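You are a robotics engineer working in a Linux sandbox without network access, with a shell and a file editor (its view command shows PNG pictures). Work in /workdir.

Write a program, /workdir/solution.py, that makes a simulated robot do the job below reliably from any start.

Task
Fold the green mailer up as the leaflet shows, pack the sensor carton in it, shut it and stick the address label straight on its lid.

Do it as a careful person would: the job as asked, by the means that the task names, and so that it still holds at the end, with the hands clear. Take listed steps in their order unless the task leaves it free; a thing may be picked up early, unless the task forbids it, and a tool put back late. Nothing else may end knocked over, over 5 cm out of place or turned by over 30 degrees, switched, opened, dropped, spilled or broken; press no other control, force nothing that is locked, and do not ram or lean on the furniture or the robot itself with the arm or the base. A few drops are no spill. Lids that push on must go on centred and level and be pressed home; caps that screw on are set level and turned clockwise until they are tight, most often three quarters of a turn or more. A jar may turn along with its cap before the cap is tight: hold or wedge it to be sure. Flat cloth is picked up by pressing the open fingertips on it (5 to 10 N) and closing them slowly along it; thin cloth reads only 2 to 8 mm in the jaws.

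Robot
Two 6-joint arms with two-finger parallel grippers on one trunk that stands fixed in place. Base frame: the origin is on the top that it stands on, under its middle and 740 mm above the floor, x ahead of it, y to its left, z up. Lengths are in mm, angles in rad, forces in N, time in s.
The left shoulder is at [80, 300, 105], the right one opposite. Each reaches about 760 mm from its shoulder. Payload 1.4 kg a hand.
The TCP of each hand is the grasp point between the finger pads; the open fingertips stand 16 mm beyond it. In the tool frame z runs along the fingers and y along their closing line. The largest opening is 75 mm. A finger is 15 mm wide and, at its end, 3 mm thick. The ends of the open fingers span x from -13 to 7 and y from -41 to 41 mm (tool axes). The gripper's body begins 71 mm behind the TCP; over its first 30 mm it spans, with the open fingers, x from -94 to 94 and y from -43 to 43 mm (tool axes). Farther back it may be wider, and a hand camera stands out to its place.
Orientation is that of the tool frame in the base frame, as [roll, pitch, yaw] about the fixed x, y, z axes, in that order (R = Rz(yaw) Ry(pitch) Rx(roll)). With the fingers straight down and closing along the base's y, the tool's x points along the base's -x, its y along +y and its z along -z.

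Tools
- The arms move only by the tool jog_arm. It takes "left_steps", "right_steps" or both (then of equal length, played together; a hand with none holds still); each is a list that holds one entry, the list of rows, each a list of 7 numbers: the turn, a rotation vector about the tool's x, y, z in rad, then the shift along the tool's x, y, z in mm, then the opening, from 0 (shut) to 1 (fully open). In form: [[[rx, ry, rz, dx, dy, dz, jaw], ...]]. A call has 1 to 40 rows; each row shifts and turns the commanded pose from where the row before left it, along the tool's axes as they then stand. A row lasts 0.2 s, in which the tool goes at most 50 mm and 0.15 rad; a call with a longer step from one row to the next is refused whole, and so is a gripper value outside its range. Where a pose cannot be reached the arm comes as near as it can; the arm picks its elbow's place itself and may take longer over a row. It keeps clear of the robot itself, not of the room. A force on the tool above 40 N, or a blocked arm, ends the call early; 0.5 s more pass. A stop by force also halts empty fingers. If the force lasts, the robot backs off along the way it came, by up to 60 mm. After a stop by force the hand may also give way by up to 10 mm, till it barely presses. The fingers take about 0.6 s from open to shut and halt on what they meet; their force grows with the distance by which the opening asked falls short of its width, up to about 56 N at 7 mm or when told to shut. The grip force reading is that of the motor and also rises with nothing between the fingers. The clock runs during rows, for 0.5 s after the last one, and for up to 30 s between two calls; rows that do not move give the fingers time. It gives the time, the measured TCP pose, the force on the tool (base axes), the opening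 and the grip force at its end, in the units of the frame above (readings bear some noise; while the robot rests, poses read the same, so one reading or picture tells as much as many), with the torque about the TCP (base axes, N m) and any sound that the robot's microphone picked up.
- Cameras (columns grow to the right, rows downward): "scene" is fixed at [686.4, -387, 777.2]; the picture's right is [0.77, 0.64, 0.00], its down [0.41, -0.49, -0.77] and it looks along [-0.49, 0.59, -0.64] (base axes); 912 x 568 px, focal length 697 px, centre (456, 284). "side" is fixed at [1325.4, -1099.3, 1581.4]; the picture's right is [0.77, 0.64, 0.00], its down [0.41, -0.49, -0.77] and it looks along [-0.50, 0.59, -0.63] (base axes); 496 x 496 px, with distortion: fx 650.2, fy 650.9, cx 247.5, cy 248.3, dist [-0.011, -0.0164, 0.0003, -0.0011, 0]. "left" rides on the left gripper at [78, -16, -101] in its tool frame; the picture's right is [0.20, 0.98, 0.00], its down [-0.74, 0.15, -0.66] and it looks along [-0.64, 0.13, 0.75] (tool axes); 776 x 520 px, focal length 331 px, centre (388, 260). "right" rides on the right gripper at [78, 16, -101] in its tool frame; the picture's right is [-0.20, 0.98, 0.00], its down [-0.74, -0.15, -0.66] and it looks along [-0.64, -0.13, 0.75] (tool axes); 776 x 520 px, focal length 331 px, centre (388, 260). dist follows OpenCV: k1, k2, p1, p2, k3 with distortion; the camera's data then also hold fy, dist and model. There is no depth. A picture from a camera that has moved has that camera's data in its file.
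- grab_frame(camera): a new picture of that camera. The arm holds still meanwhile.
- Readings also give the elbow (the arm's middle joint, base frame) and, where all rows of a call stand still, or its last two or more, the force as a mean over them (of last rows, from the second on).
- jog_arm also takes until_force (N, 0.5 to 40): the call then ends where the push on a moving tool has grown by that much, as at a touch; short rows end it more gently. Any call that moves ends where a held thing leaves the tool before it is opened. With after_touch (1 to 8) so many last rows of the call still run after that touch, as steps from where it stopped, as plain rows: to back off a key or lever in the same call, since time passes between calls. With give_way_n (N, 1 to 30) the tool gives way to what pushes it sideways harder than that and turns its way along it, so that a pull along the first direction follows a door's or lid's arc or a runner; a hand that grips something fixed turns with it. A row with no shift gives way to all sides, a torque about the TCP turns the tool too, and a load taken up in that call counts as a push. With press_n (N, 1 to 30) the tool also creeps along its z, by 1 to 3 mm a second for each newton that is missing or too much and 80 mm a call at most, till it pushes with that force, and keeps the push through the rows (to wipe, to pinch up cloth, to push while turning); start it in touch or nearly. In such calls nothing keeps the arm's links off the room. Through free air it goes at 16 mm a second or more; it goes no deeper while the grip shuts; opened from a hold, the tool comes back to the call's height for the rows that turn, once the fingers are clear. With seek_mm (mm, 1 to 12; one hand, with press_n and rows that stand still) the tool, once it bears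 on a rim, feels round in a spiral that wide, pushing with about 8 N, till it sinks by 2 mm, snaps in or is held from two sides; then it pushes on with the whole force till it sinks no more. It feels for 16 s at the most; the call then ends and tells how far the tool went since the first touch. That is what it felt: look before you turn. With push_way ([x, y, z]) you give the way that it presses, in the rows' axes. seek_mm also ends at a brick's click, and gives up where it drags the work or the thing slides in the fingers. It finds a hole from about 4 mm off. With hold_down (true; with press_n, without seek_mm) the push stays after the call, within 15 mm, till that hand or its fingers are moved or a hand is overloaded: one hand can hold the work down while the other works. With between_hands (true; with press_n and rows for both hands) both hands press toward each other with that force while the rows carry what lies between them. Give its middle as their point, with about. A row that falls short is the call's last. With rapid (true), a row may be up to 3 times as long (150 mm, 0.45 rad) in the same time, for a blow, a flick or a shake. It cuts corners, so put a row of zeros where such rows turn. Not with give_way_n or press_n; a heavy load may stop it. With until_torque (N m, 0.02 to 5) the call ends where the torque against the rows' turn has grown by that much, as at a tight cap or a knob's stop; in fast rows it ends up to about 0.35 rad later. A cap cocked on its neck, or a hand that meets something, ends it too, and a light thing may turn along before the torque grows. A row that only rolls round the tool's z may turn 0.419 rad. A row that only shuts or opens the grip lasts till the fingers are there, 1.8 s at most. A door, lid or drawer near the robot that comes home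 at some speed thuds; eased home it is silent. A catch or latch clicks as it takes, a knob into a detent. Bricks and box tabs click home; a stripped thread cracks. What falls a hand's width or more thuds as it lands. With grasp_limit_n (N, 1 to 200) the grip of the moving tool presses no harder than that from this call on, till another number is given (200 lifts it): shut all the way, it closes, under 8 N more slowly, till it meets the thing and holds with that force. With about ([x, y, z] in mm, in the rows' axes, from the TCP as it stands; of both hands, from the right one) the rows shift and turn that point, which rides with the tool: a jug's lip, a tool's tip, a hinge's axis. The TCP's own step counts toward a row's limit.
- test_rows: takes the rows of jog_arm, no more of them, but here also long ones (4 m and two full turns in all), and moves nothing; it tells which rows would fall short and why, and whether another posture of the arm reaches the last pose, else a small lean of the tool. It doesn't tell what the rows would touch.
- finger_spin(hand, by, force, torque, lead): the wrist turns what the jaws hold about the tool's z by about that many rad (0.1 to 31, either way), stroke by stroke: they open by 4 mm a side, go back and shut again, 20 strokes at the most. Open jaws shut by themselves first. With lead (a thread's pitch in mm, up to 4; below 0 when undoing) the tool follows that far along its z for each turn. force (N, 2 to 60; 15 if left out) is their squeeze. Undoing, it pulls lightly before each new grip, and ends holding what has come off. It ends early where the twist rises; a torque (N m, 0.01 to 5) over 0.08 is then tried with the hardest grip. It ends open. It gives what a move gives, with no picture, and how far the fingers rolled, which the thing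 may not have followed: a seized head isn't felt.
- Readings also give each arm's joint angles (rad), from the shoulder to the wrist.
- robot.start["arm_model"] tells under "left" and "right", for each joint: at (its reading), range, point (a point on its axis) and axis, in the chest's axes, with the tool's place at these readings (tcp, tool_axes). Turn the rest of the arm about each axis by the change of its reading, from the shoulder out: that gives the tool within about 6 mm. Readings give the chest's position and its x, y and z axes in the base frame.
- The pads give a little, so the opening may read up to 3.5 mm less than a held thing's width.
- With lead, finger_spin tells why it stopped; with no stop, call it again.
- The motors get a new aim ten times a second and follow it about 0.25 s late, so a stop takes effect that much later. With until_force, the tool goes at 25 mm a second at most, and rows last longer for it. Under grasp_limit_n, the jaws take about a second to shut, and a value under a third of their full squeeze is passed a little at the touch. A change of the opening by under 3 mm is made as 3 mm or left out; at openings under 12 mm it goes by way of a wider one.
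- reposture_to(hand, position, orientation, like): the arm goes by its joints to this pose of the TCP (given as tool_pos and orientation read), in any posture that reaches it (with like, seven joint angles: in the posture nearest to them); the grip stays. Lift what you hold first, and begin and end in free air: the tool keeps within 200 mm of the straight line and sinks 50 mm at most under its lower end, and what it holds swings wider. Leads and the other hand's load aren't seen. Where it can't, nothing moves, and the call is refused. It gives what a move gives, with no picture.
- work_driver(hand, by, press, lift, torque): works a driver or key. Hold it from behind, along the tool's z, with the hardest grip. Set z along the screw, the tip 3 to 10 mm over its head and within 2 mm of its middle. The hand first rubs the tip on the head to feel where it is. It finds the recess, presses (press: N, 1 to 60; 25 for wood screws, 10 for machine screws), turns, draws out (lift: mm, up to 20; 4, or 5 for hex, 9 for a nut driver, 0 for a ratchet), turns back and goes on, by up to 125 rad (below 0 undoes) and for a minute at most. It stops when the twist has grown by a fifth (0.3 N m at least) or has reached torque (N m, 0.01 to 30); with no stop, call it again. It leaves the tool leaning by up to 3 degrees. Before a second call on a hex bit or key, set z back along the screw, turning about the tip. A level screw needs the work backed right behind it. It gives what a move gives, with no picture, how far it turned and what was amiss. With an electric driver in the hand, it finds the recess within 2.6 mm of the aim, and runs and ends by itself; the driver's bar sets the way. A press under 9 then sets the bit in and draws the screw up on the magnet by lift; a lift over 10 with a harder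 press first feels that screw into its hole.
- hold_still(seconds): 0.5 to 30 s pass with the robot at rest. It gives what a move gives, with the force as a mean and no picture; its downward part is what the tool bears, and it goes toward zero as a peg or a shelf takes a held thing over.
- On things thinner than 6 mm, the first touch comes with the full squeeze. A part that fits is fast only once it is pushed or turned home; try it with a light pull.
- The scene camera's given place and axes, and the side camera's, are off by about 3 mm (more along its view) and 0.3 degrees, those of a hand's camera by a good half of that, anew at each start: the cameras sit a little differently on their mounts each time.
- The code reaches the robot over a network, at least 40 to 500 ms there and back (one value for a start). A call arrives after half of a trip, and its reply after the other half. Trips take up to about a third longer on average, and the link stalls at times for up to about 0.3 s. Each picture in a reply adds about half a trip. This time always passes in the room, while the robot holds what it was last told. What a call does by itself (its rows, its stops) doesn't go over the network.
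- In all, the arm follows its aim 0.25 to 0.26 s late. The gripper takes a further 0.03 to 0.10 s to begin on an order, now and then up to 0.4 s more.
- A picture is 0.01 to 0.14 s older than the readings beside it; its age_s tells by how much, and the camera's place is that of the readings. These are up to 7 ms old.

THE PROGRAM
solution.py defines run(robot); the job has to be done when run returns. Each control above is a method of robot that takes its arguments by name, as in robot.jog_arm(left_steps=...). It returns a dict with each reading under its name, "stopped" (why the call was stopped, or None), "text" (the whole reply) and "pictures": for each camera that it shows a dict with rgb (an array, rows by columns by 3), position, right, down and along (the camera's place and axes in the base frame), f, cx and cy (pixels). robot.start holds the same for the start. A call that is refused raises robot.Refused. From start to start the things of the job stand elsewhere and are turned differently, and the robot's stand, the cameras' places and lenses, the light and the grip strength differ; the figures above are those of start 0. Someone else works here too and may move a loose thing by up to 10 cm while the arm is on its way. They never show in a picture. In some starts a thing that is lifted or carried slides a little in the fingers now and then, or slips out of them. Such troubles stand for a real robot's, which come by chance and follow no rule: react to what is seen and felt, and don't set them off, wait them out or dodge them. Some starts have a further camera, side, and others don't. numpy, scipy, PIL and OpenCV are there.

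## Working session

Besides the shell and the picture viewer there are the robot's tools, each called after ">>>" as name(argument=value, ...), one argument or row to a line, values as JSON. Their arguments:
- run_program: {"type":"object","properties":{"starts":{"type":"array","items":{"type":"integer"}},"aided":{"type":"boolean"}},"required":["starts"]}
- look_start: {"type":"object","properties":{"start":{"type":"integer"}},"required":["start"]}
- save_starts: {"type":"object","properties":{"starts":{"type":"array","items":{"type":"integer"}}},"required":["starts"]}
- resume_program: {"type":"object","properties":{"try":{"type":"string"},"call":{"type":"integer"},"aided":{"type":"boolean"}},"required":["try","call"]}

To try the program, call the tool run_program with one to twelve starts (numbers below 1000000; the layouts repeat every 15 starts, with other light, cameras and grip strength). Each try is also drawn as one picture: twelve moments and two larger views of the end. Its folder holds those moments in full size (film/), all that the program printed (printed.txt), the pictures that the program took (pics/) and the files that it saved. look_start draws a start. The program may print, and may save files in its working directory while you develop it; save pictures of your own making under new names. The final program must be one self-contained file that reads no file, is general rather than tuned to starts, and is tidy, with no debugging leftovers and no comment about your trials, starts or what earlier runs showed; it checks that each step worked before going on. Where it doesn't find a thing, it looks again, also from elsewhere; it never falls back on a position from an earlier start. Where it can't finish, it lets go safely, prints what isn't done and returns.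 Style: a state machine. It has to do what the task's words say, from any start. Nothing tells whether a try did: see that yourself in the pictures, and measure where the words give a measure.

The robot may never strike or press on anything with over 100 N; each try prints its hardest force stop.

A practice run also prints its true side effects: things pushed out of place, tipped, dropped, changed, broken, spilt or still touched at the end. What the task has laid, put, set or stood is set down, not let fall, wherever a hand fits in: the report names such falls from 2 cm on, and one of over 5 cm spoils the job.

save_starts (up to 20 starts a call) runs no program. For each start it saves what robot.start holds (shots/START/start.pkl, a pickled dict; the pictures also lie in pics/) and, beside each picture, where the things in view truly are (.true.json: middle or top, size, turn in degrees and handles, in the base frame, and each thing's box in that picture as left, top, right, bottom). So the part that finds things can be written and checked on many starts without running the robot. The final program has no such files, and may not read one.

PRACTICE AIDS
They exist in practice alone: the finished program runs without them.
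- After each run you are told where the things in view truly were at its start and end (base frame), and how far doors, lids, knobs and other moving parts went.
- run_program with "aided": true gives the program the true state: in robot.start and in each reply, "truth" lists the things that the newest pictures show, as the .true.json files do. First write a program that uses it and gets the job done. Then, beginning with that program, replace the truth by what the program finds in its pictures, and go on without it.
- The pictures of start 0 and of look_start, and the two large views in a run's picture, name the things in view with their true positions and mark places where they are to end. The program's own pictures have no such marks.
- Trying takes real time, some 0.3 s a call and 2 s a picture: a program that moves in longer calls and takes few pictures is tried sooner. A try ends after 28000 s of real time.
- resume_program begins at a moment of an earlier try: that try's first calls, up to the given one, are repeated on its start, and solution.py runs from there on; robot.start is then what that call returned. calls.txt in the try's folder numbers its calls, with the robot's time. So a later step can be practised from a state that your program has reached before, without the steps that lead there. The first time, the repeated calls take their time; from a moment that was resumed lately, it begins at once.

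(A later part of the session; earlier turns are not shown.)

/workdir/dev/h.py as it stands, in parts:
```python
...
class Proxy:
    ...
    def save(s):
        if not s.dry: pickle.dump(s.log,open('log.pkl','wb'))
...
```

View /workdir/v/m.png

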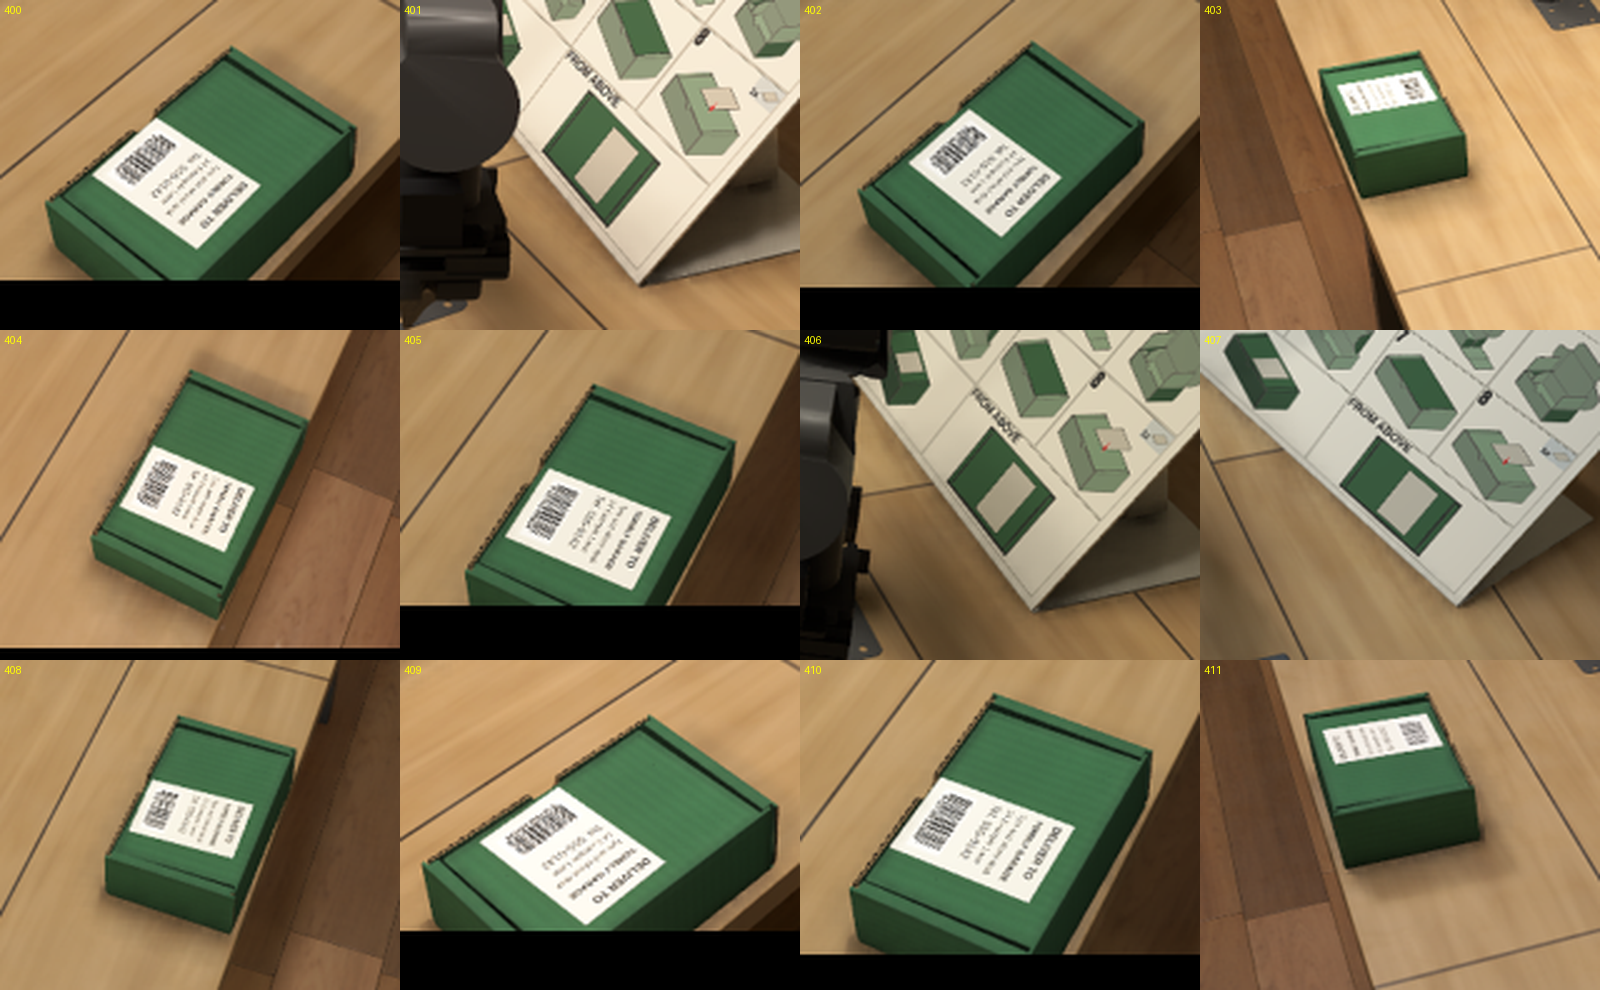

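```bash
cd /workdir; python3 - <<'P'
from PIL import Image, ImageDraw
import glob
W=Image.new('RGB',(1920,400))
for i,k in enumerate((401,406,407)):
    f=sorted(glob.glob(f'runs/078_start{k}/film/11_*.png'))[0]
    W.paste(Image.open(f).convert('RGB'),(i*640,0))
W.save('v/m.png')
P
cat src/f_label.py; grep -n "^LABEL\|^PINCH\|^CARTON\|^HALF\|^WIDTH\|^DEPTH" src/*.py
```

```text
from e_pack import *


# ---------------------------------------------------------------- the label

JUTS = 27   # mm of the label that are clear of the feeder
PINCH = 14  # mm from its end at which the fingertips take it
SAG = 6     # degrees by which it hangs from them
ON_LID = frame((1, 20, 60))
LABEL_ON_LID = apply(ON_LID, cuboid((-50, 50), (-36, 36), (0, 4)))
PIN = (-12, 6)  # the spot of the label that is pressed first
SPOTS = list(product((20, 39, 0, -20, -39), (0, -21, 21)))


class Labeller(Packer):
    """Ways to take the label from its feeder and to stick it on the lid."""

    def note_label(self, place):
        self.label = level(place, place[3])
        self.things["feeder"] = apply(self.label, block(*FEEDER))

    def pinching_label(self, label, lean, free, bend, rise, gap=0.0, back=0.0):
        """`free` mm of the label, up to the fingertips, rise from its plane; the fingers slope by `bend`."""
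        along = vec(-cos(lean), sin(lean), 0)
        R = rot(Y, -bend) @ np.array([cross(Z, along), Z, along]).T
        point = (LABEL[0] / 2 - PINCH - free) * X + free * vec(cos(rise), 0, sin(rise))
        return Step(label @ placed(point, R, TIP - Y * gap / 2 + back * Z), gap, touch=["lid"])

    def peeling_steps(self, lean, bend):
        """The lower finger bends the jutting end up, so that the hand can come from above."""
        slope = vec(cos(bend), 0, sin(bend))

        def under(rise, gap, slack=0.0, back=0.0):
            step = self.pinching_label(self.label, lean, 0, bend, 0, gap, back)
            end = (JUTS - 3) * vec(cos(rise) - 1, 0, sin(rise)) + PINCH * (X - slope) + slack * cross(Y, slope)
            step.pose = frame(self.label[:3, :3] @ end) @ step.pose
            return step

        return [under(0, 58, 9, 50), under(0, 58, 9), under(0, 48), under(bend / 3, 30), under(0.7 * bend, 16),
                under(0.7 * bend, 0),
                *(self.pinching_label(self.label, lean, free, bend, bend) for free in (40, 80, 130))]

    def laying_steps(self, lean, amiss=np.zeros(3), bend=40):
        """The free end goes down first. `amiss` is how far the label sits from where the hand means it to be."""
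        goal = self.tracker.base() @ ON_LID @ inv(level(amiss))
        steps = [self.pinching_label(frame(height * Z) @ goal, lean, free, bend, rise) for height, free, rise
                 in ((80, 80, bend), (22, 80, bend), (0, 80, bend), (0, 78, 0.7 * bend), (0, 70, 0.45 * bend),
                     (0, 42, 0.42 * bend))]
        return steps + [self.pinching_label(goal, lean, 42, bend, 0.42 * bend, 14, back) for back in (0, 45, 100)]

    def peel(self):
        options = [(-abs(lean - 30) / 5 - abs(bend - 60) / 5, LEFT, (lean, bend))
                   for lean, bend in product((20, 30, 40), (50, 60, 70))]
        _, (lean, bend) = self.choose(
            "take the label", lambda lean, bend: self.peeling_steps(lean, bend) + self.laying_steps(lean), options)
        steps = self.peeling_steps(lean, bend)
        self.travel(LEFT, steps[0].pose, steps[0].gap)
        self.trim(LEFT, steps[0])
        view = self.view(LEFT)
        self.tracker.hide_robot(view)
        place, sure = find_label(view)
        self.trace("before", LEFT, (place, sure, self.label[:3, 3]))
        if sure and np.linalg.norm(place[:2] - self.label[:2, 3]) > 15:
            self.note_label(place)
            raise Failed("the label is not where it was")
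        self.move(LEFT, steps[1:2], 10)
        self.trim(LEFT, steps[1])
        self.trace("under", LEFT, (lean, bend))
        self.move(LEFT, steps[2:5], 4)
        self.move(LEFT, steps[5:6], 4, grasp_limit_n=30)
        self.move(LEFT, steps[6:], 8)
        self.trace("peeled", LEFT)
        self.lean = lean

    def dab(self, aim, spot, height, push=0.0):
        goal = self.tracker.base() @ ON_LID
        point = apply(goal, (*spot, height + 3 * cos(aim[1])))
        return Step(placed(point, goal[:3, :3] @ aimed(*aim), TIP), 0, -push * Z, touch=["lid", "label"])

    def dabs(self, aim, spot, push):
        return [self.dab(aim, spot, *load) for load in ((9, 0), (-2, 2), (-2, 2), (0, push), (0, push), (0, 2), (9, 0))]

    def held_label(self):
        held = self.pose(LEFT) @ inv(self.pinching_label(np.eye(4), self.lean, 0, 0, 0).pose)
        return held @ turn_about((LABEL[0] / 2 - PINCH) * X, Y, -SAG)

    def offer_label(self):
        """Hold the label over its place. Gives the shift and turn by which the right hand sees it miss that;
        None if it isn't held."""
        steps = self.laying_steps(self.lean)
        self.park(RIGHT)
        self.travel(LEFT, steps[0].pose)
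        self.move(LEFT, steps[1:2])
        self.trim(LEFT, steps[1])
        held = self.held_label()
        self.things["label"] = apply(held, block((-57, -40, -6), (47, 40, 6)))
        poses, looks = self.viewpoints(RIGHT, held[:3, 3], (180, 270), 42, 14, 68), 0
        for pose, *_ in sorted(poses, key=lambda entry: entry[2] @ (held[:3, 2] + 1.5 * Z))[:10:2]:
            with suppress(Failed):
                self.travel(RIGHT, pose)
                self.look(RIGHT)
                looks += 1
                goal, held, view = self.tracker.base() @ ON_LID, self.held_label(), self.views[0]
                self.tracker.hide_robot(view)
                amiss, sure = fit_label(view, lambda numbers: goal @ level(numbers) @ inv(goal) @ held, 70)
                self.trace("label", LEFT, (amiss, sure))
                if sure:
                    return amiss
        if looks < 2:
            raise Failed("got no good view of the label over the lid")
        return None

    def label_on_lid(self):
        """The shift and turn of the label from its place on the lid; None if it isn't seen there."""
        self.riders["label"] = LABEL_ON_LID
        for _ in range(3):
            for view in self.view_from_above(apply(self.tracker.base(), ON_LID[:3, 3]), (190, 250)):
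                self.tracker.update([view])
                self.tracker.hide_robot(view)
                amiss, sure = fit_label(view, lambda numbers: self.tracker.base() @ ON_LID @ level(numbers), LABEL[0])
                self.trace("on lid", None, (amiss, sure))
                if sure:
                    return amiss
        return None

    def lay(self, amiss):
        """The left hand rolls the label onto the lid; the right one pins it there while the left lets go,
        and then presses it on."""
        steps = self.laying_steps(self.lean, amiss)

        def pinning(*aim):
            places = [((-30, 30), 70, 1), (PIN, 0, 5), *((spot, 0, -1) for spot in SPOTS[4:6] + SPOTS[-2:])]
            return [paired({RIGHT: self.dab(aim, spot, height), LEFT: steps[index]})[RIGHT]
                    for spot, height, index in places]

        options = [(-abs(heading + 60) / 10, RIGHT, (heading, pitch, roll))
                   for heading, pitch, roll in product((-45, -60, -75), (50, 60), (-135, -115, -155))]
        _, aim = self.choose("pin the label", pinning, options)
        self.trace("pin", None, aim)
        self.travel(RIGHT, pinning(*aim)[0].pose)
        del self.things["label"]
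        self.move(LEFT, steps[1:2], 6)
        self.trim(LEFT, steps[1])
        self.move(LEFT, steps[2:6], 4)
        self.trace("laid", LEFT)
        self.move(RIGHT, [self.dab(aim, PIN, 30)])
        self.trim(RIGHT, self.dab(aim, PIN, 30))
        self.move(RIGHT, self.dabs(aim, PIN, 10)[:4], 8)
        self.move(LEFT, steps[6:7] * 3 + steps[7:8], 4)
        self.move(LEFT, steps[8:], 30)
        self.trace("let go", LEFT)
        self.riders["label"] = LABEL_ON_LID
        self.move(RIGHT, self.dabs(aim, PIN, 10)[-2:], 8)
        self.press_spots(RIGHT, aim)

    def press_spots(self, hand, aim):
        for spot in SPOTS:
            if not self.move(hand, self.dabs(aim, spot, 7), 12):
                raise Failed("the hand was stopped on the label")
        self.move(hand, [self.dab(aim, SPOTS[-1], 60)])
        self.trace("rubbed", hand)
        self.expect(shift=3)

    def rub_down(self):
        options = [(pitch / 5, hand, (180 + WINGS[hand][1] * heading, pitch, WINGS[hand][1] * roll))
                   for hand, heading, pitch, roll in product(HANDS, (0, 30), (85, 70), (180, 135, -135))]
        hand, aim = self.approach("press the label on", lambda *aim: [
            self.dab(aim, (0, 0), 45), *(self.dab(aim, spot, 0) for spot in SPOTS[::4])], options)
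        self.trim(hand, self.dab(aim, (0, 0), 45))
        self.press_spots(hand, aim)
src/a_geom.py:231:HALF_DEPTH, HALF_WIDTH = 56.5, 88.0
src/b_vision.py:427:CARTON = vec(115, 56, 32)
src/b_vision.py:428:CARTON_CORNERS = cuboid((-0.5, 0.5), (-0.5, 0.5), (0, 1)) * CARTON
src/b_vision.py:429:LABEL = vec(94, 62)
src/b_vision.py:430:LABEL_CORNERS = cuboid(*np.outer(LABEL, (-0.5, 0.5)), [0])
src/b_vision.py:431:LABEL_HEIGHT = 75.0
src/f_label.py:7:PINCH = 14  # mm from its end at which the fingertips take it
src/f_label.py:10:LABEL_ON_LID = apply(ON_LID, cuboid((-50, 50), (-36, 36), (0, 4)))
```

View /workdir/v/m.png

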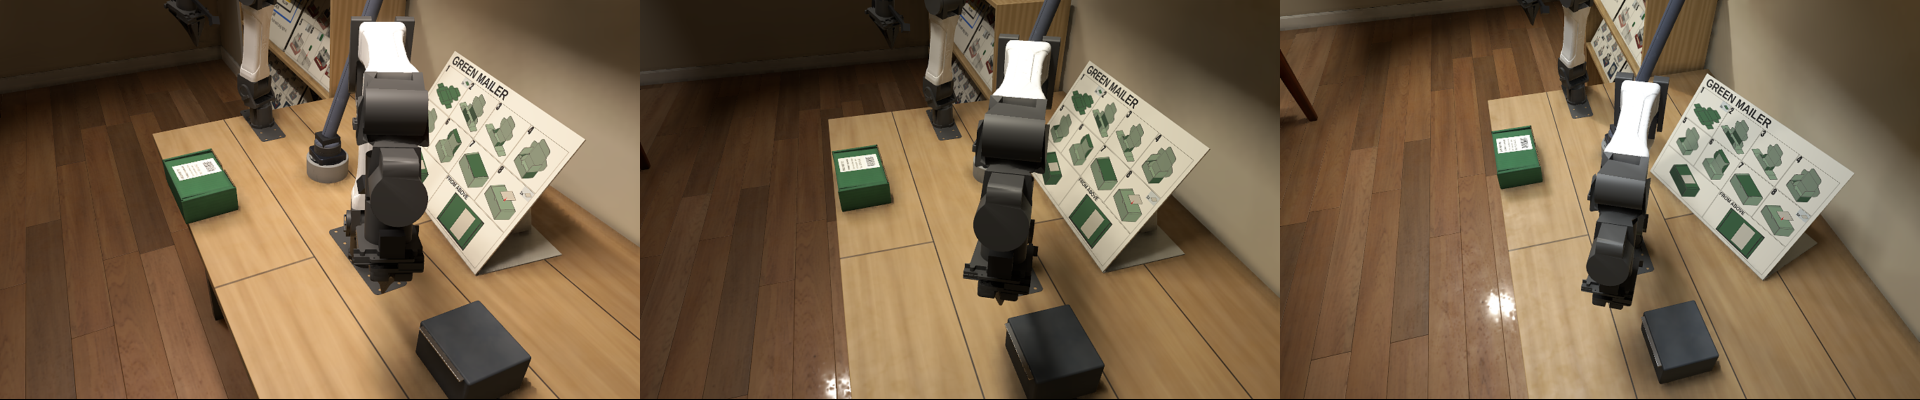

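View /workdir/v/leaf.png

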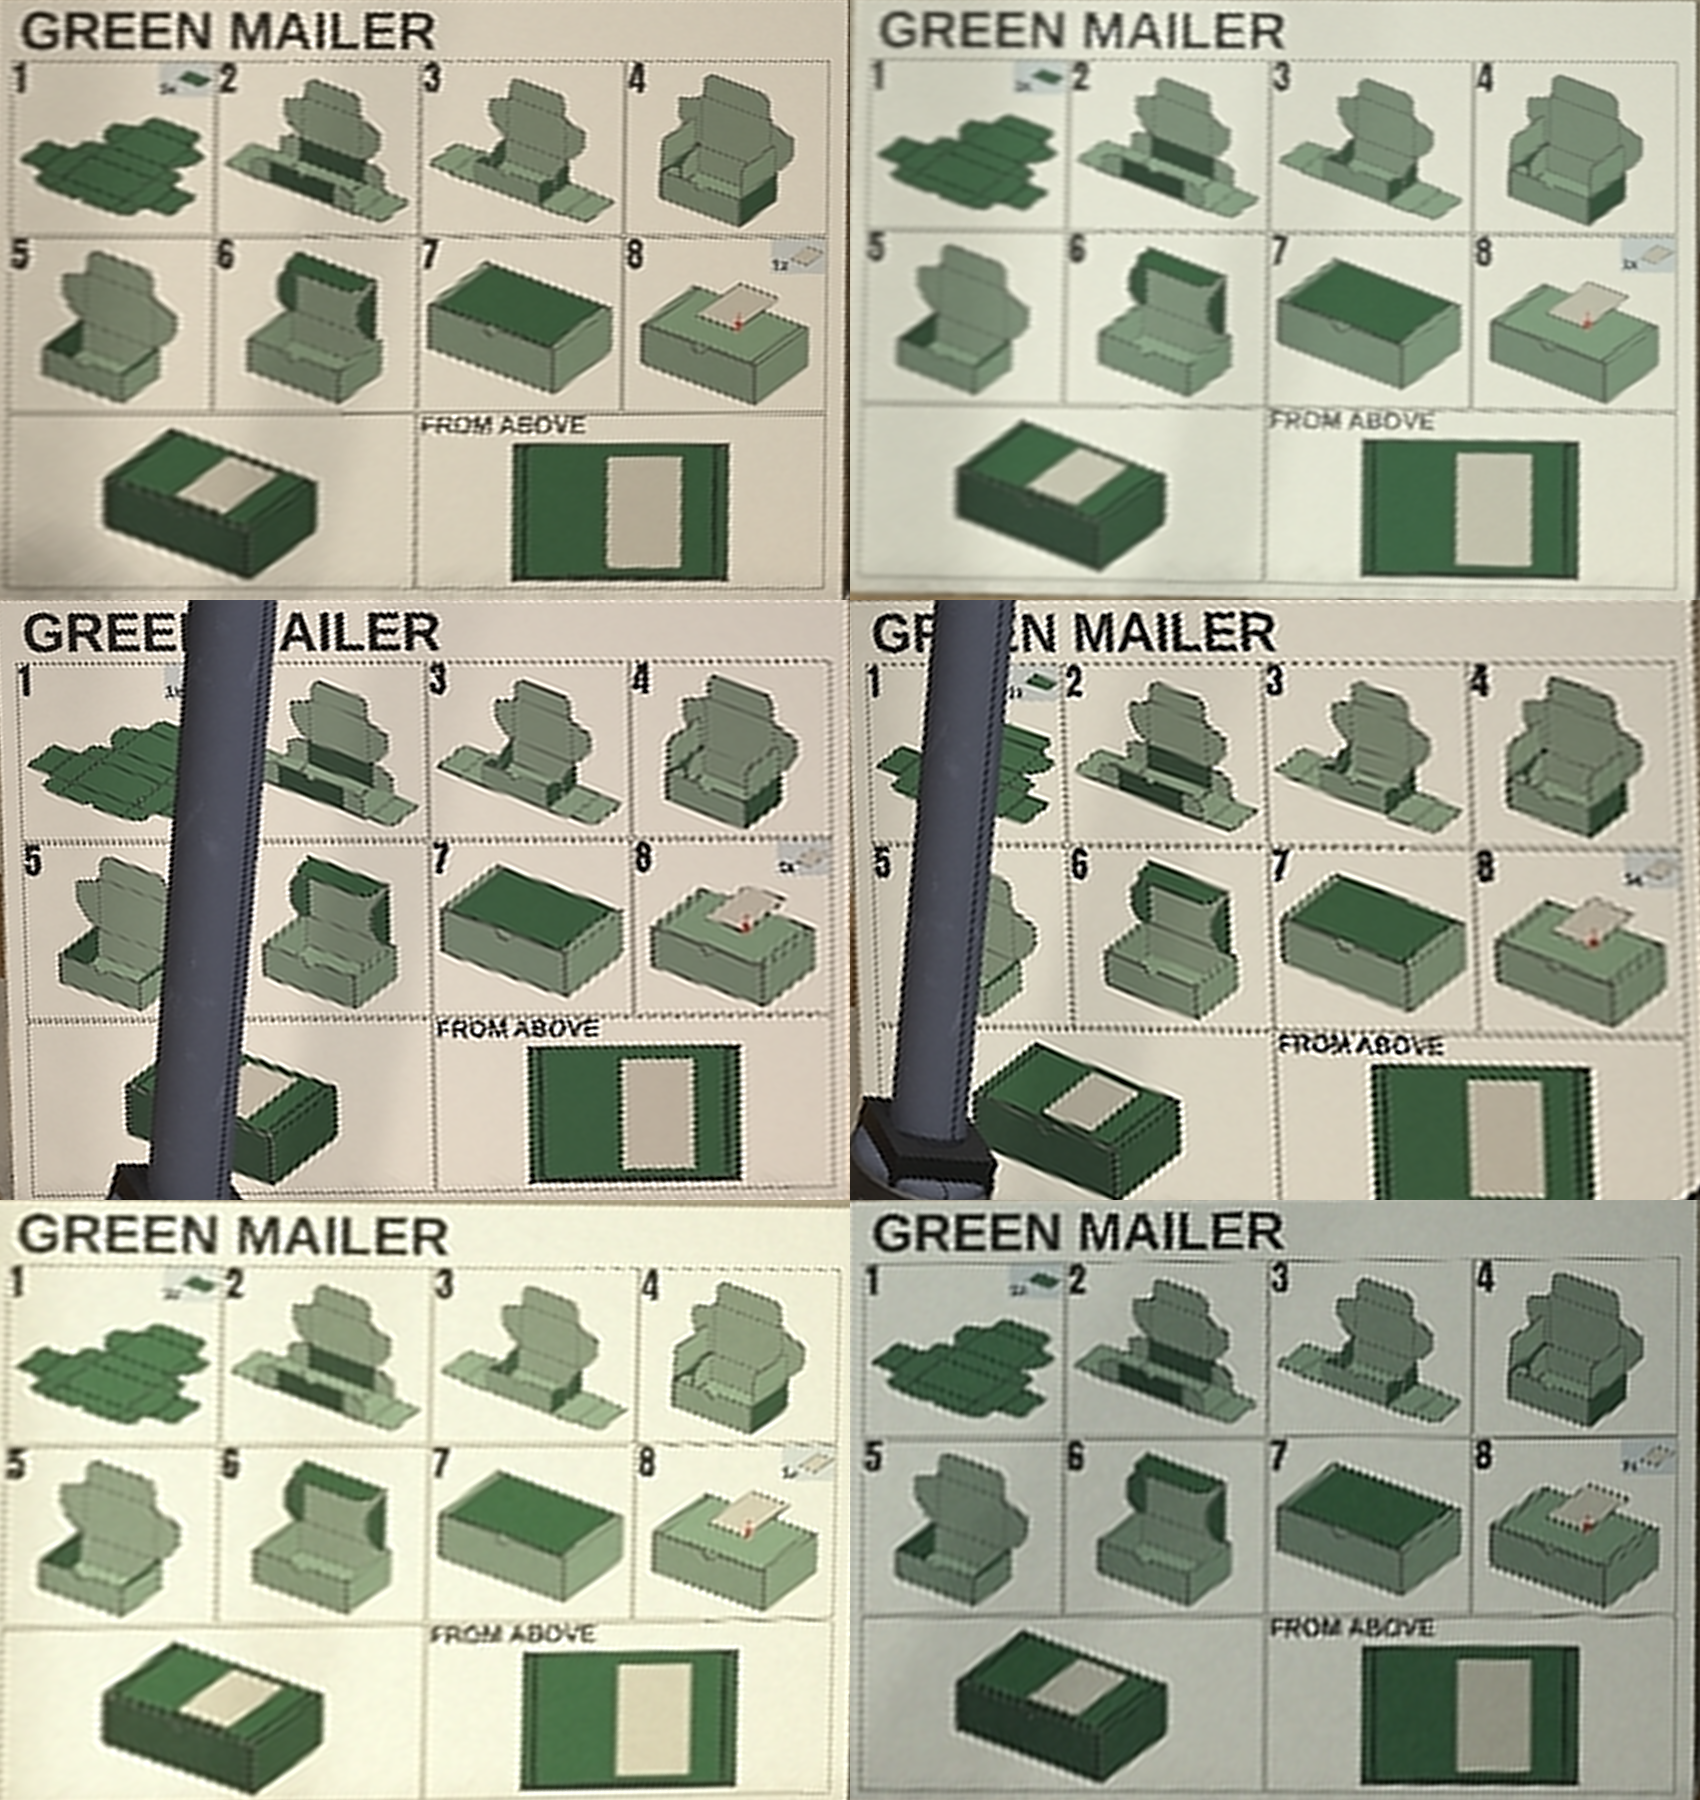

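```bash
cd /workdir/dev; cat sm.sh | head -40; grep -h "label\|on lid\|laid\|rubbed" ../runs/077_start301/trace.txt | tail -12 | cut -c1-260
```

```text
#!/bin/bash
# summary of a batch
for d in $(ls -d /workdir/runs/$1_start*); do echo "${d##*start} $(grep '^==' $d/trace.txt | tail -1 | sed 's/  */ /g' | cut -c4-125)"; grep -E '^(Trying|Not|Traceback)' $d/trace.txt | cut -c1-130 | uniq -c | sed 's/  */ /g'; done
  found the label left pics 2 4 [125.2 542.6  -0.8  78. ] true ([124.0, 554.0, 75.0], 91.0)
  edge 400.0 carton err [-0.8  4.1] label err [-0.2  3.4]
== take_label call 455 t 954 cpu 95
  found the label left pics 121 121 [123.8 558.1   0.5  84. ] true ([124.0, 554.0, 75.0], 91.0)
== stick_label call 470 t 988 cpu 98
  label (([-1.2,1.2,-3.]),True_) l [ 15.7  20.1 131.7] F[-1.  0. -1.] gap 0.3/5 w+=89 LI=91 w-=88 TU=88 | [339. -38. 179.] 0 c478
  laid l [31.9 21.1 74.7] F[0. 0. 0.] gap 0.3/4 w+=89 LI=91 w-=88 TU=88 | [340. -38. 179.] 0 c482
  rubbed r [-36.2  39.8 120.5] F[-1.  0. -1.] gap 0.7/0 w+=89 LI=91 w-=88 TU=88 | [339. -37. 179.] 0 c504
== check_label call 504 t 1075 cpu 101 label [ 4.6 21.1 59. ] yaw 91 tilt 2 z [57.0, 61.0]
  on lid (([-0.2,0.8,1.8]),True_) w+=89 LI=91 w-=88 TU=88 | [339. -37. 179.] 0 c508
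== clear_hands call 508 t 1088 cpu 103 carton [-4.  -1.1 19. ] yaw -90 tilt 0 z [3.0, 35.0] label [ 4.6 21.1 59. ] yaw 91 tilt 2 z [57.0, 61.0]
```

```bash
cd /workdir; cat src/g_job.py
```

```text
from f_label import *
from collections import Counter


# ---------------------------------------------------------------- the job

MOST_VISITS = 18    # to one state
MOST_FAILURES = 4   # in one state


class Job(Labeller):
    """The state machine. A state checks how things stand, does one step and names the state that comes next."""

    def survey(self):
        """find the table's edge, the mailer, the carton and the label"""
        place, view = self.seek("the mailer", find_blank, [self.view("scene")])
        self.tracker.reset("base", place, [8, 8, 3])
        self.views = [view]
        if not self.tracker.update(self.views):
            raise Failed("did not find the mailer's edges")
        sightings = []
        for what, finder, note in (("the carton", find_carton, self.note_carton),
                                   ("the label", find_label, self.note_label)):
            place, view = self.seek(what, finder, self.views)
            note(place)
            sightings.append((view, finder, note))
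        self.floor = 0.0
        views = self.calibrate(LEFT, 4) + self.calibrate(RIGHT, 3) + self.views[-1:]
        self.table_edge = find_table_edge(map(self.tracker.prepare, views))
        for view, finder, note in sightings:
            self.tracker.locate(view)
            place, sure = finder(view)
            if sure:
                note(place)
        return self.lift_front

    def lift_front(self):
        """lift the front wall"""
        if self.tracker.angle("front") > 31:
            return self.turn_round
        places = [across for across in (0, -25, 25, -45, 45) if 16 < self.overhang(across) < 46]
        if places:
            self.pinch_up(places)
        else:
            self.slide((30 - self.overhang(0)) * X)
        return self.lift_front

    def turn_round(self):
        """turn the mailer's front toward the robot"""
        goal = self.aside(1, 30)
        goal[0] = np.clip(240, goal[0] - 50, goal[0] - 42)
        if self.stands_at(goal, (30, 50, 18)):
            return self.stand_front
        self.drag(goal)
        return self.turn_round

    def stand_front(self):
        """fold the front wall"""
        if self.tracker.angle("front") > 76:
            return self.lift_back
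        self.fold_front(142, self.aside(1, 30) - 18 * X)
        return self.stand_front

    def held_for(self, side, aside=0):
        """Whether the other hand holds the mailer for work on this side; if not, it takes hold."""
        holder = WORKER[-side]
        if holder in self.holding:
            return True
        self.take(holder, self.aside(side, aside))
        return False

    def lift_back(self):
        """lift the back wall"""
        self.release()
        if self.tracker.angle("back") > 28:
            return self.stand_back
        place = self.aside(1, 30) - 18 * X
        if self.stands_at(place, (13, 30, 7)):
            self.pin_down(LEFT)
            self.raise_back(RIGHT, 85)
        else:
            self.take(LEFT, place)
        return self.lift_back

    def stand_back(self):
        """fold the back wall"""
        if self.tracker.angle("back") > 70:
            return self.fold_ears
        if self.held_for(1, 30):
            self.fold_back(RIGHT, 160)
        return self.stand_back

    def fold_ears(self):
        """fold the ears in"""
        for side, ear in product(SIDES, ("back ear", "front ear")):
            if self.tracker.angle((ear, side)) < 55:
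                if self.held_for(side):
                    self.fold_ear((ear, side), 148)
                return self.fold_ears
        return self.lock_sides

    def lock_sides(self):
        """roll the side walls over and click them home"""
        for side in (-1, 1):
            if ("inner", side) not in self.tracker.fixed:
                if min(self.tracker.angle((ear, side)) for ear in ("back ear", "front ear")) < 45:
                    return self.fold_ears
                if self.tracker.angle(("outer", side)) < 18:
                    self.tip_over(side, 52)
                elif self.held_for(side):
                    if self.tracker.angle("back") < 86 and ("inner", -side) not in self.tracker.fixed:
                        self.fold_back(WORKER[side], 94)
                    self.roll_side(side)
                return self.lock_sides
        self.expect({"front": 89, "back": 90}, 1, 0)
        self.tracker.fixed |= {"front", "back"}
        return self.pack_carton

    def pack_carton(self):
        """pack the carton"""
        if self.holding:
            self.carry_to(self.station(0))
        place, _ = self.seek("the carton", find_carton, self.views)
        if (np.abs(apply(inv(self.tracker.base()), (*place[:2], 0))[:2]) < 30).all():
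            return self.fold_flaps
        self.riders.clear()
        self.note_carton(place)
        if not self.stands_at(self.station(0), (25, 25, 12)):
            self.take(LEFT, self.station(0))
        else:
            self.pack()
        return self.pack_carton

    def fold_flaps(self):
        """fold the lid's flaps and lead them in"""
        if self.tracker.angle("lid") > 60:
            return self.press_home
        if self.tracker.angle("tuck") > 45:
            self.lead_wings_in(RIGHT)
        else:
            self.crease_wings(RIGHT)
            self.lean_lid(LEFT)
        self.shut_lid(RIGHT, self.fold_tuck(RIGHT))
        return self.press_home

    def press_home(self):
        """press the lid home"""
        if self.tracker.angle("lid") < 86 or self.tracker.angle("tuck") < 75:
            self.press_lid()
        if self.tracker.angle("lid") < 80 or self.tracker.angle("tuck") < 75:
            raise Failed("the lid sprang up again")
        self.expect(SHUT, 0.5, 2)
        self.tracker.fixed |= set(SHUT)
        return self.take_label

    def take_label(self):
        """take the label from its feeder"""
        self.note_label(self.seek("the label", find_label, self.view_from_above(self.label[:3, 3], (170, 230)))[0])
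        self.peel()
        return self.stick_label

    def stick_label(self):
        """stick the label on the lid"""
        amiss = self.offer_label() if self.gap(LEFT) < 5 else None
        if amiss is not None:
            self.lay(amiss)
            return self.check_label
        self.things.pop("label", None)
        return self.take_label if self.label_on_lid() is None else self.press_label

    def press_label(self):
        """press the label on"""
        self.rub_down()
        return self.check_label

    def check_label(self):
        """find the label straight on the lid"""
        amiss = self.label_on_lid()
        if amiss is None or (np.abs(amiss) > (12, 25, 10)).any():
            raise Failed("the label is not in its place")
        return self.clear_hands

    def clear_hands(self):
        """take the hands away"""
        self.withdraw()

    def withdraw(self):
        """Let go of everything and park the arms."""
        for hand in HANDS:
            if hand not in self.holding and min(Obstacles(self, hand).clearances(*self.where(hand))[:2]) < 25:
                with suppress(*self.troubles):
                    self.draw_off(hand, max(24, self.gap(hand) + 6) if self.gap(hand) > 1 else 0, 60)
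        with suppress(*self.troubles):
            self.release()
        for hand in HANDS * 2:
            with suppress(*self.troubles):
                self.park(hand)

    def recover(self):
        """Get clear and see anew how things stand."""
        self.things.pop("label", None)
        self.withdraw()
        self.tracker.loosen("base", [12, 12, 6])
        for name in set(CREASES) - self.tracker.fixed:
            self.tracker.loosen(name, 8 if abs(self.tracker.angle(name)) > 5 else 1)
        for hand in HANDS:
            with suppress(*self.troubles):
                self.calibrate(hand, 1)

    def work(self):
        state, visits, failures = self.survey, Counter(), Counter()
        while state:
            self.trace_state(state)
            visits[state.__name__] += 1
            if visits[state.__name__] > MOST_VISITS or failures[state.__name__] >= MOST_FAILURES:
                self.withdraw()
                print("Not done: could not %s, nor do what comes after that." % state.__doc__)
                return
            self.whim = 4.0 * max(0, failures[state.__name__] - 1)
            try:
                state = state()
            except self.troubles as trouble:
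                print("Trying again to %s: %s." % (state.__doc__, trouble))
                failures[state.__name__] += 1
                self.recover()
        print("Done.")


def run(robot):
    Job(robot).work()
```

```bash
cd /workdir/runs; for d in 068_* 077_*; do a=$(grep "^  label (" $d/trace.txt | tail -1 | sed 's/.*((\(\[[^]]*\]\)).*/\1/'); b=$(grep "^  on lid" $d/trace.txt | tail -1| sed 's/.*((\(\[[^]]*\]\)).*/\1/'); c=$(grep "== clear_hands" $d/trace.txt | sed 's/.*label \(\[[^]]*\] yaw [-0-9]* tilt [0-9]* z \[[^]]*\]\).*/\1/'); echo "$d offered $a onlid $b true $c"; done; grep -n "label" /workdir/dev/dj.py | head
```

```text
068_start135 offered [1.,1.,-0.8] onlid [2.,1.2,0.5] true [ 6. 20. 59.] yaw 90 tilt 2 z [56.0, 61.0]
068_start137 offered [3.8,3.,-0.5] onlid [-0.2,0.8,-0.2] true [ 2. 20. 59.] yaw 89 tilt 2 z [57.0, 61.0]
068_start139 offered [1.8,4.,-1.5] onlid [-3.2,-0.2,1.2] true [ 1. 18. 59.] yaw 91 tilt 2 z [57.0, 61.0]
068_start142 offered [2.,4.,-2.2] onlid [2.5,2.5,1.5] true [ 7.6 22.1 59. ] yaw 91 tilt 2 z [56.0, 61.0]
068_start146 offered [0.5,1.,0.] onlid [0.2,1.,0.5] true [ 4.3 20.2 59. ] yaw 90 tilt 2 z [57.0, 61.0]
068_start148 offered [4.8,4.,-3.] onlid [-2.,0.5,2.8] true [ 2. 20. 59.] yaw 92 tilt 2 z [57.0, 61.0]
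068_start149 offered [2.8,3.5,-1.8] onlid [2.2,0.8,2.] true [ 6. 20. 59.] yaw 92 tilt 2 z [56.0, 61.0]
068_start200 offered [0.8,0.,-1.5] onlid [-0.2,2.,1.8] true [ 4.3 21.2 59. ] yaw 92 tilt 2 z [57.0, 61.0]
068_start203 offered [0.5,3.8,-1.8] onlid [0.2,3.,1.] true [ 2.8 22.2 59. ] yaw 91 tilt 2 z [57.0, 61.0]
068_start204 offered [1.2,2.2,-0.8] onlid [2.5,1.,1.] true [ 5.3 20.2 59. ] yaw 90 tilt 2 z [57.0, 61.0]
068_start208 offered [8.8,4.,-1.8] onlid [3.2,-0.2,1.] true [ 6.3 19.2 59. ] yaw 91 tilt 2 z [56.0, 61.0]
068_start210 offered [1.8,4.8,-1.5] onlid [-3.2,-0.2,2.] true [-0.7 18.  59. ] yaw 92 tilt 2 z [57.0, 61.0]
077_start127 offered [2.8,3.5,-1.8] onlid [0.,0.2,1.5] true [ 4.9 20.3 59. ] yaw 91 tilt 2 z [57.0, 61.0]
077_start208 offered [3.,2.5,-2.5] onlid [4.5,2.,2.2] true [ 6. 22. 59.] yaw 92 tilt 2 z [56.0, 61.0]
077_start210 offered [1.,4.5,-1.8] onlid [2.2,3.5,2.2] true [ 5. 22. 59.] yaw 92 tilt 2 z [56.0, 61.0]
077_start301 offered [-1.2,1.2,-3.] onlid [-0.2,0.8,1.8] true [ 4.6 21.1 59. ] yaw 91 tilt 2 z [57.0, 61.0]
077_start302 offered [5.8,3.2,-1.8] onlid [-1.2,-1.2,0.5] true [ 1.3 20.1 59. ] yaw 90 tilt 2 z [57.0, 61.0]
077_start305 offered [0.8,3.2,-0.8] onlid [4.2,-3.,0.2] true [ 8.1 17.4 59. ] yaw 91 tilt 2 z [56.0, 61.0]
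077_start306 offered [3.5,4.5,-2.] onlid [-1.5,1.5,1.8] true [ 1.6 22.  59. ] yaw 92 tilt 2 z [57.0, 61.0]
077_start309 offered [2.5,0.,0.2] onlid [0.8,3.2,-0.2] true [ 4.8 21.8 59. ] yaw 89 tilt 2 z [57.0, 61.0]
077_start311 offered [1.5,1.5,-0.5] onlid [-0.5,0.,0.8] true [ 2.4 21.  59. ] yaw 91 tilt 2 z [57.0, 61.0]
077_start312 offered [-1.2,3.,0.] onlid [2.,-2.5,0.2] true [ 5.4 16.2 59. ] yaw 90 tilt 2 z [56.0, 61.0]
077_start314 offered [-0.8,2.,-1.2] onlid [0.2,1.8,2.5] true [ 4. 20. 59.] yaw 92 tilt 2 z [57.0, 61.0]
077_start318 offered [2.2,7.8,-1.2] onlid [1.8,-1.,0.2] true [ 4.7 18.1 59. ] yaw 90 tilt 2 z [57.0, 61.0]
2:import d_fold,e_pack,f_label,g_job,traceback,copy,builtins
30:        print(f"== {name} call {p.calls} t {s.readings['t']:.0f} cpu {time.process_time():.0f}",*([rel(p,'sensor carton')] if name in('pack_carton','fold_flaps','clear_hands') and p.truth else []),*([rel(p,'address label')] if name in('press_label','check_label','clear_hands') and p.truth else []),flush=True)
36:        """find the table's edge, the mailer, the carton and the label"""
39:        if T and not s.robot.dry: print('  edge',s.table_edge,'carton err',s.carton[:2]-T['sensor carton']['centre'][:2],'label err',s.label[:2,3]-T['address label']['centre'][:2] if 'address label' in T else '?')
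42:        k=len(s.robot.log); place,v=super().seek(what,finder,views); t=s.robot.truth.get({'the mailer':'','the carton':'sensor carton','the label':'address label'}[what])
```

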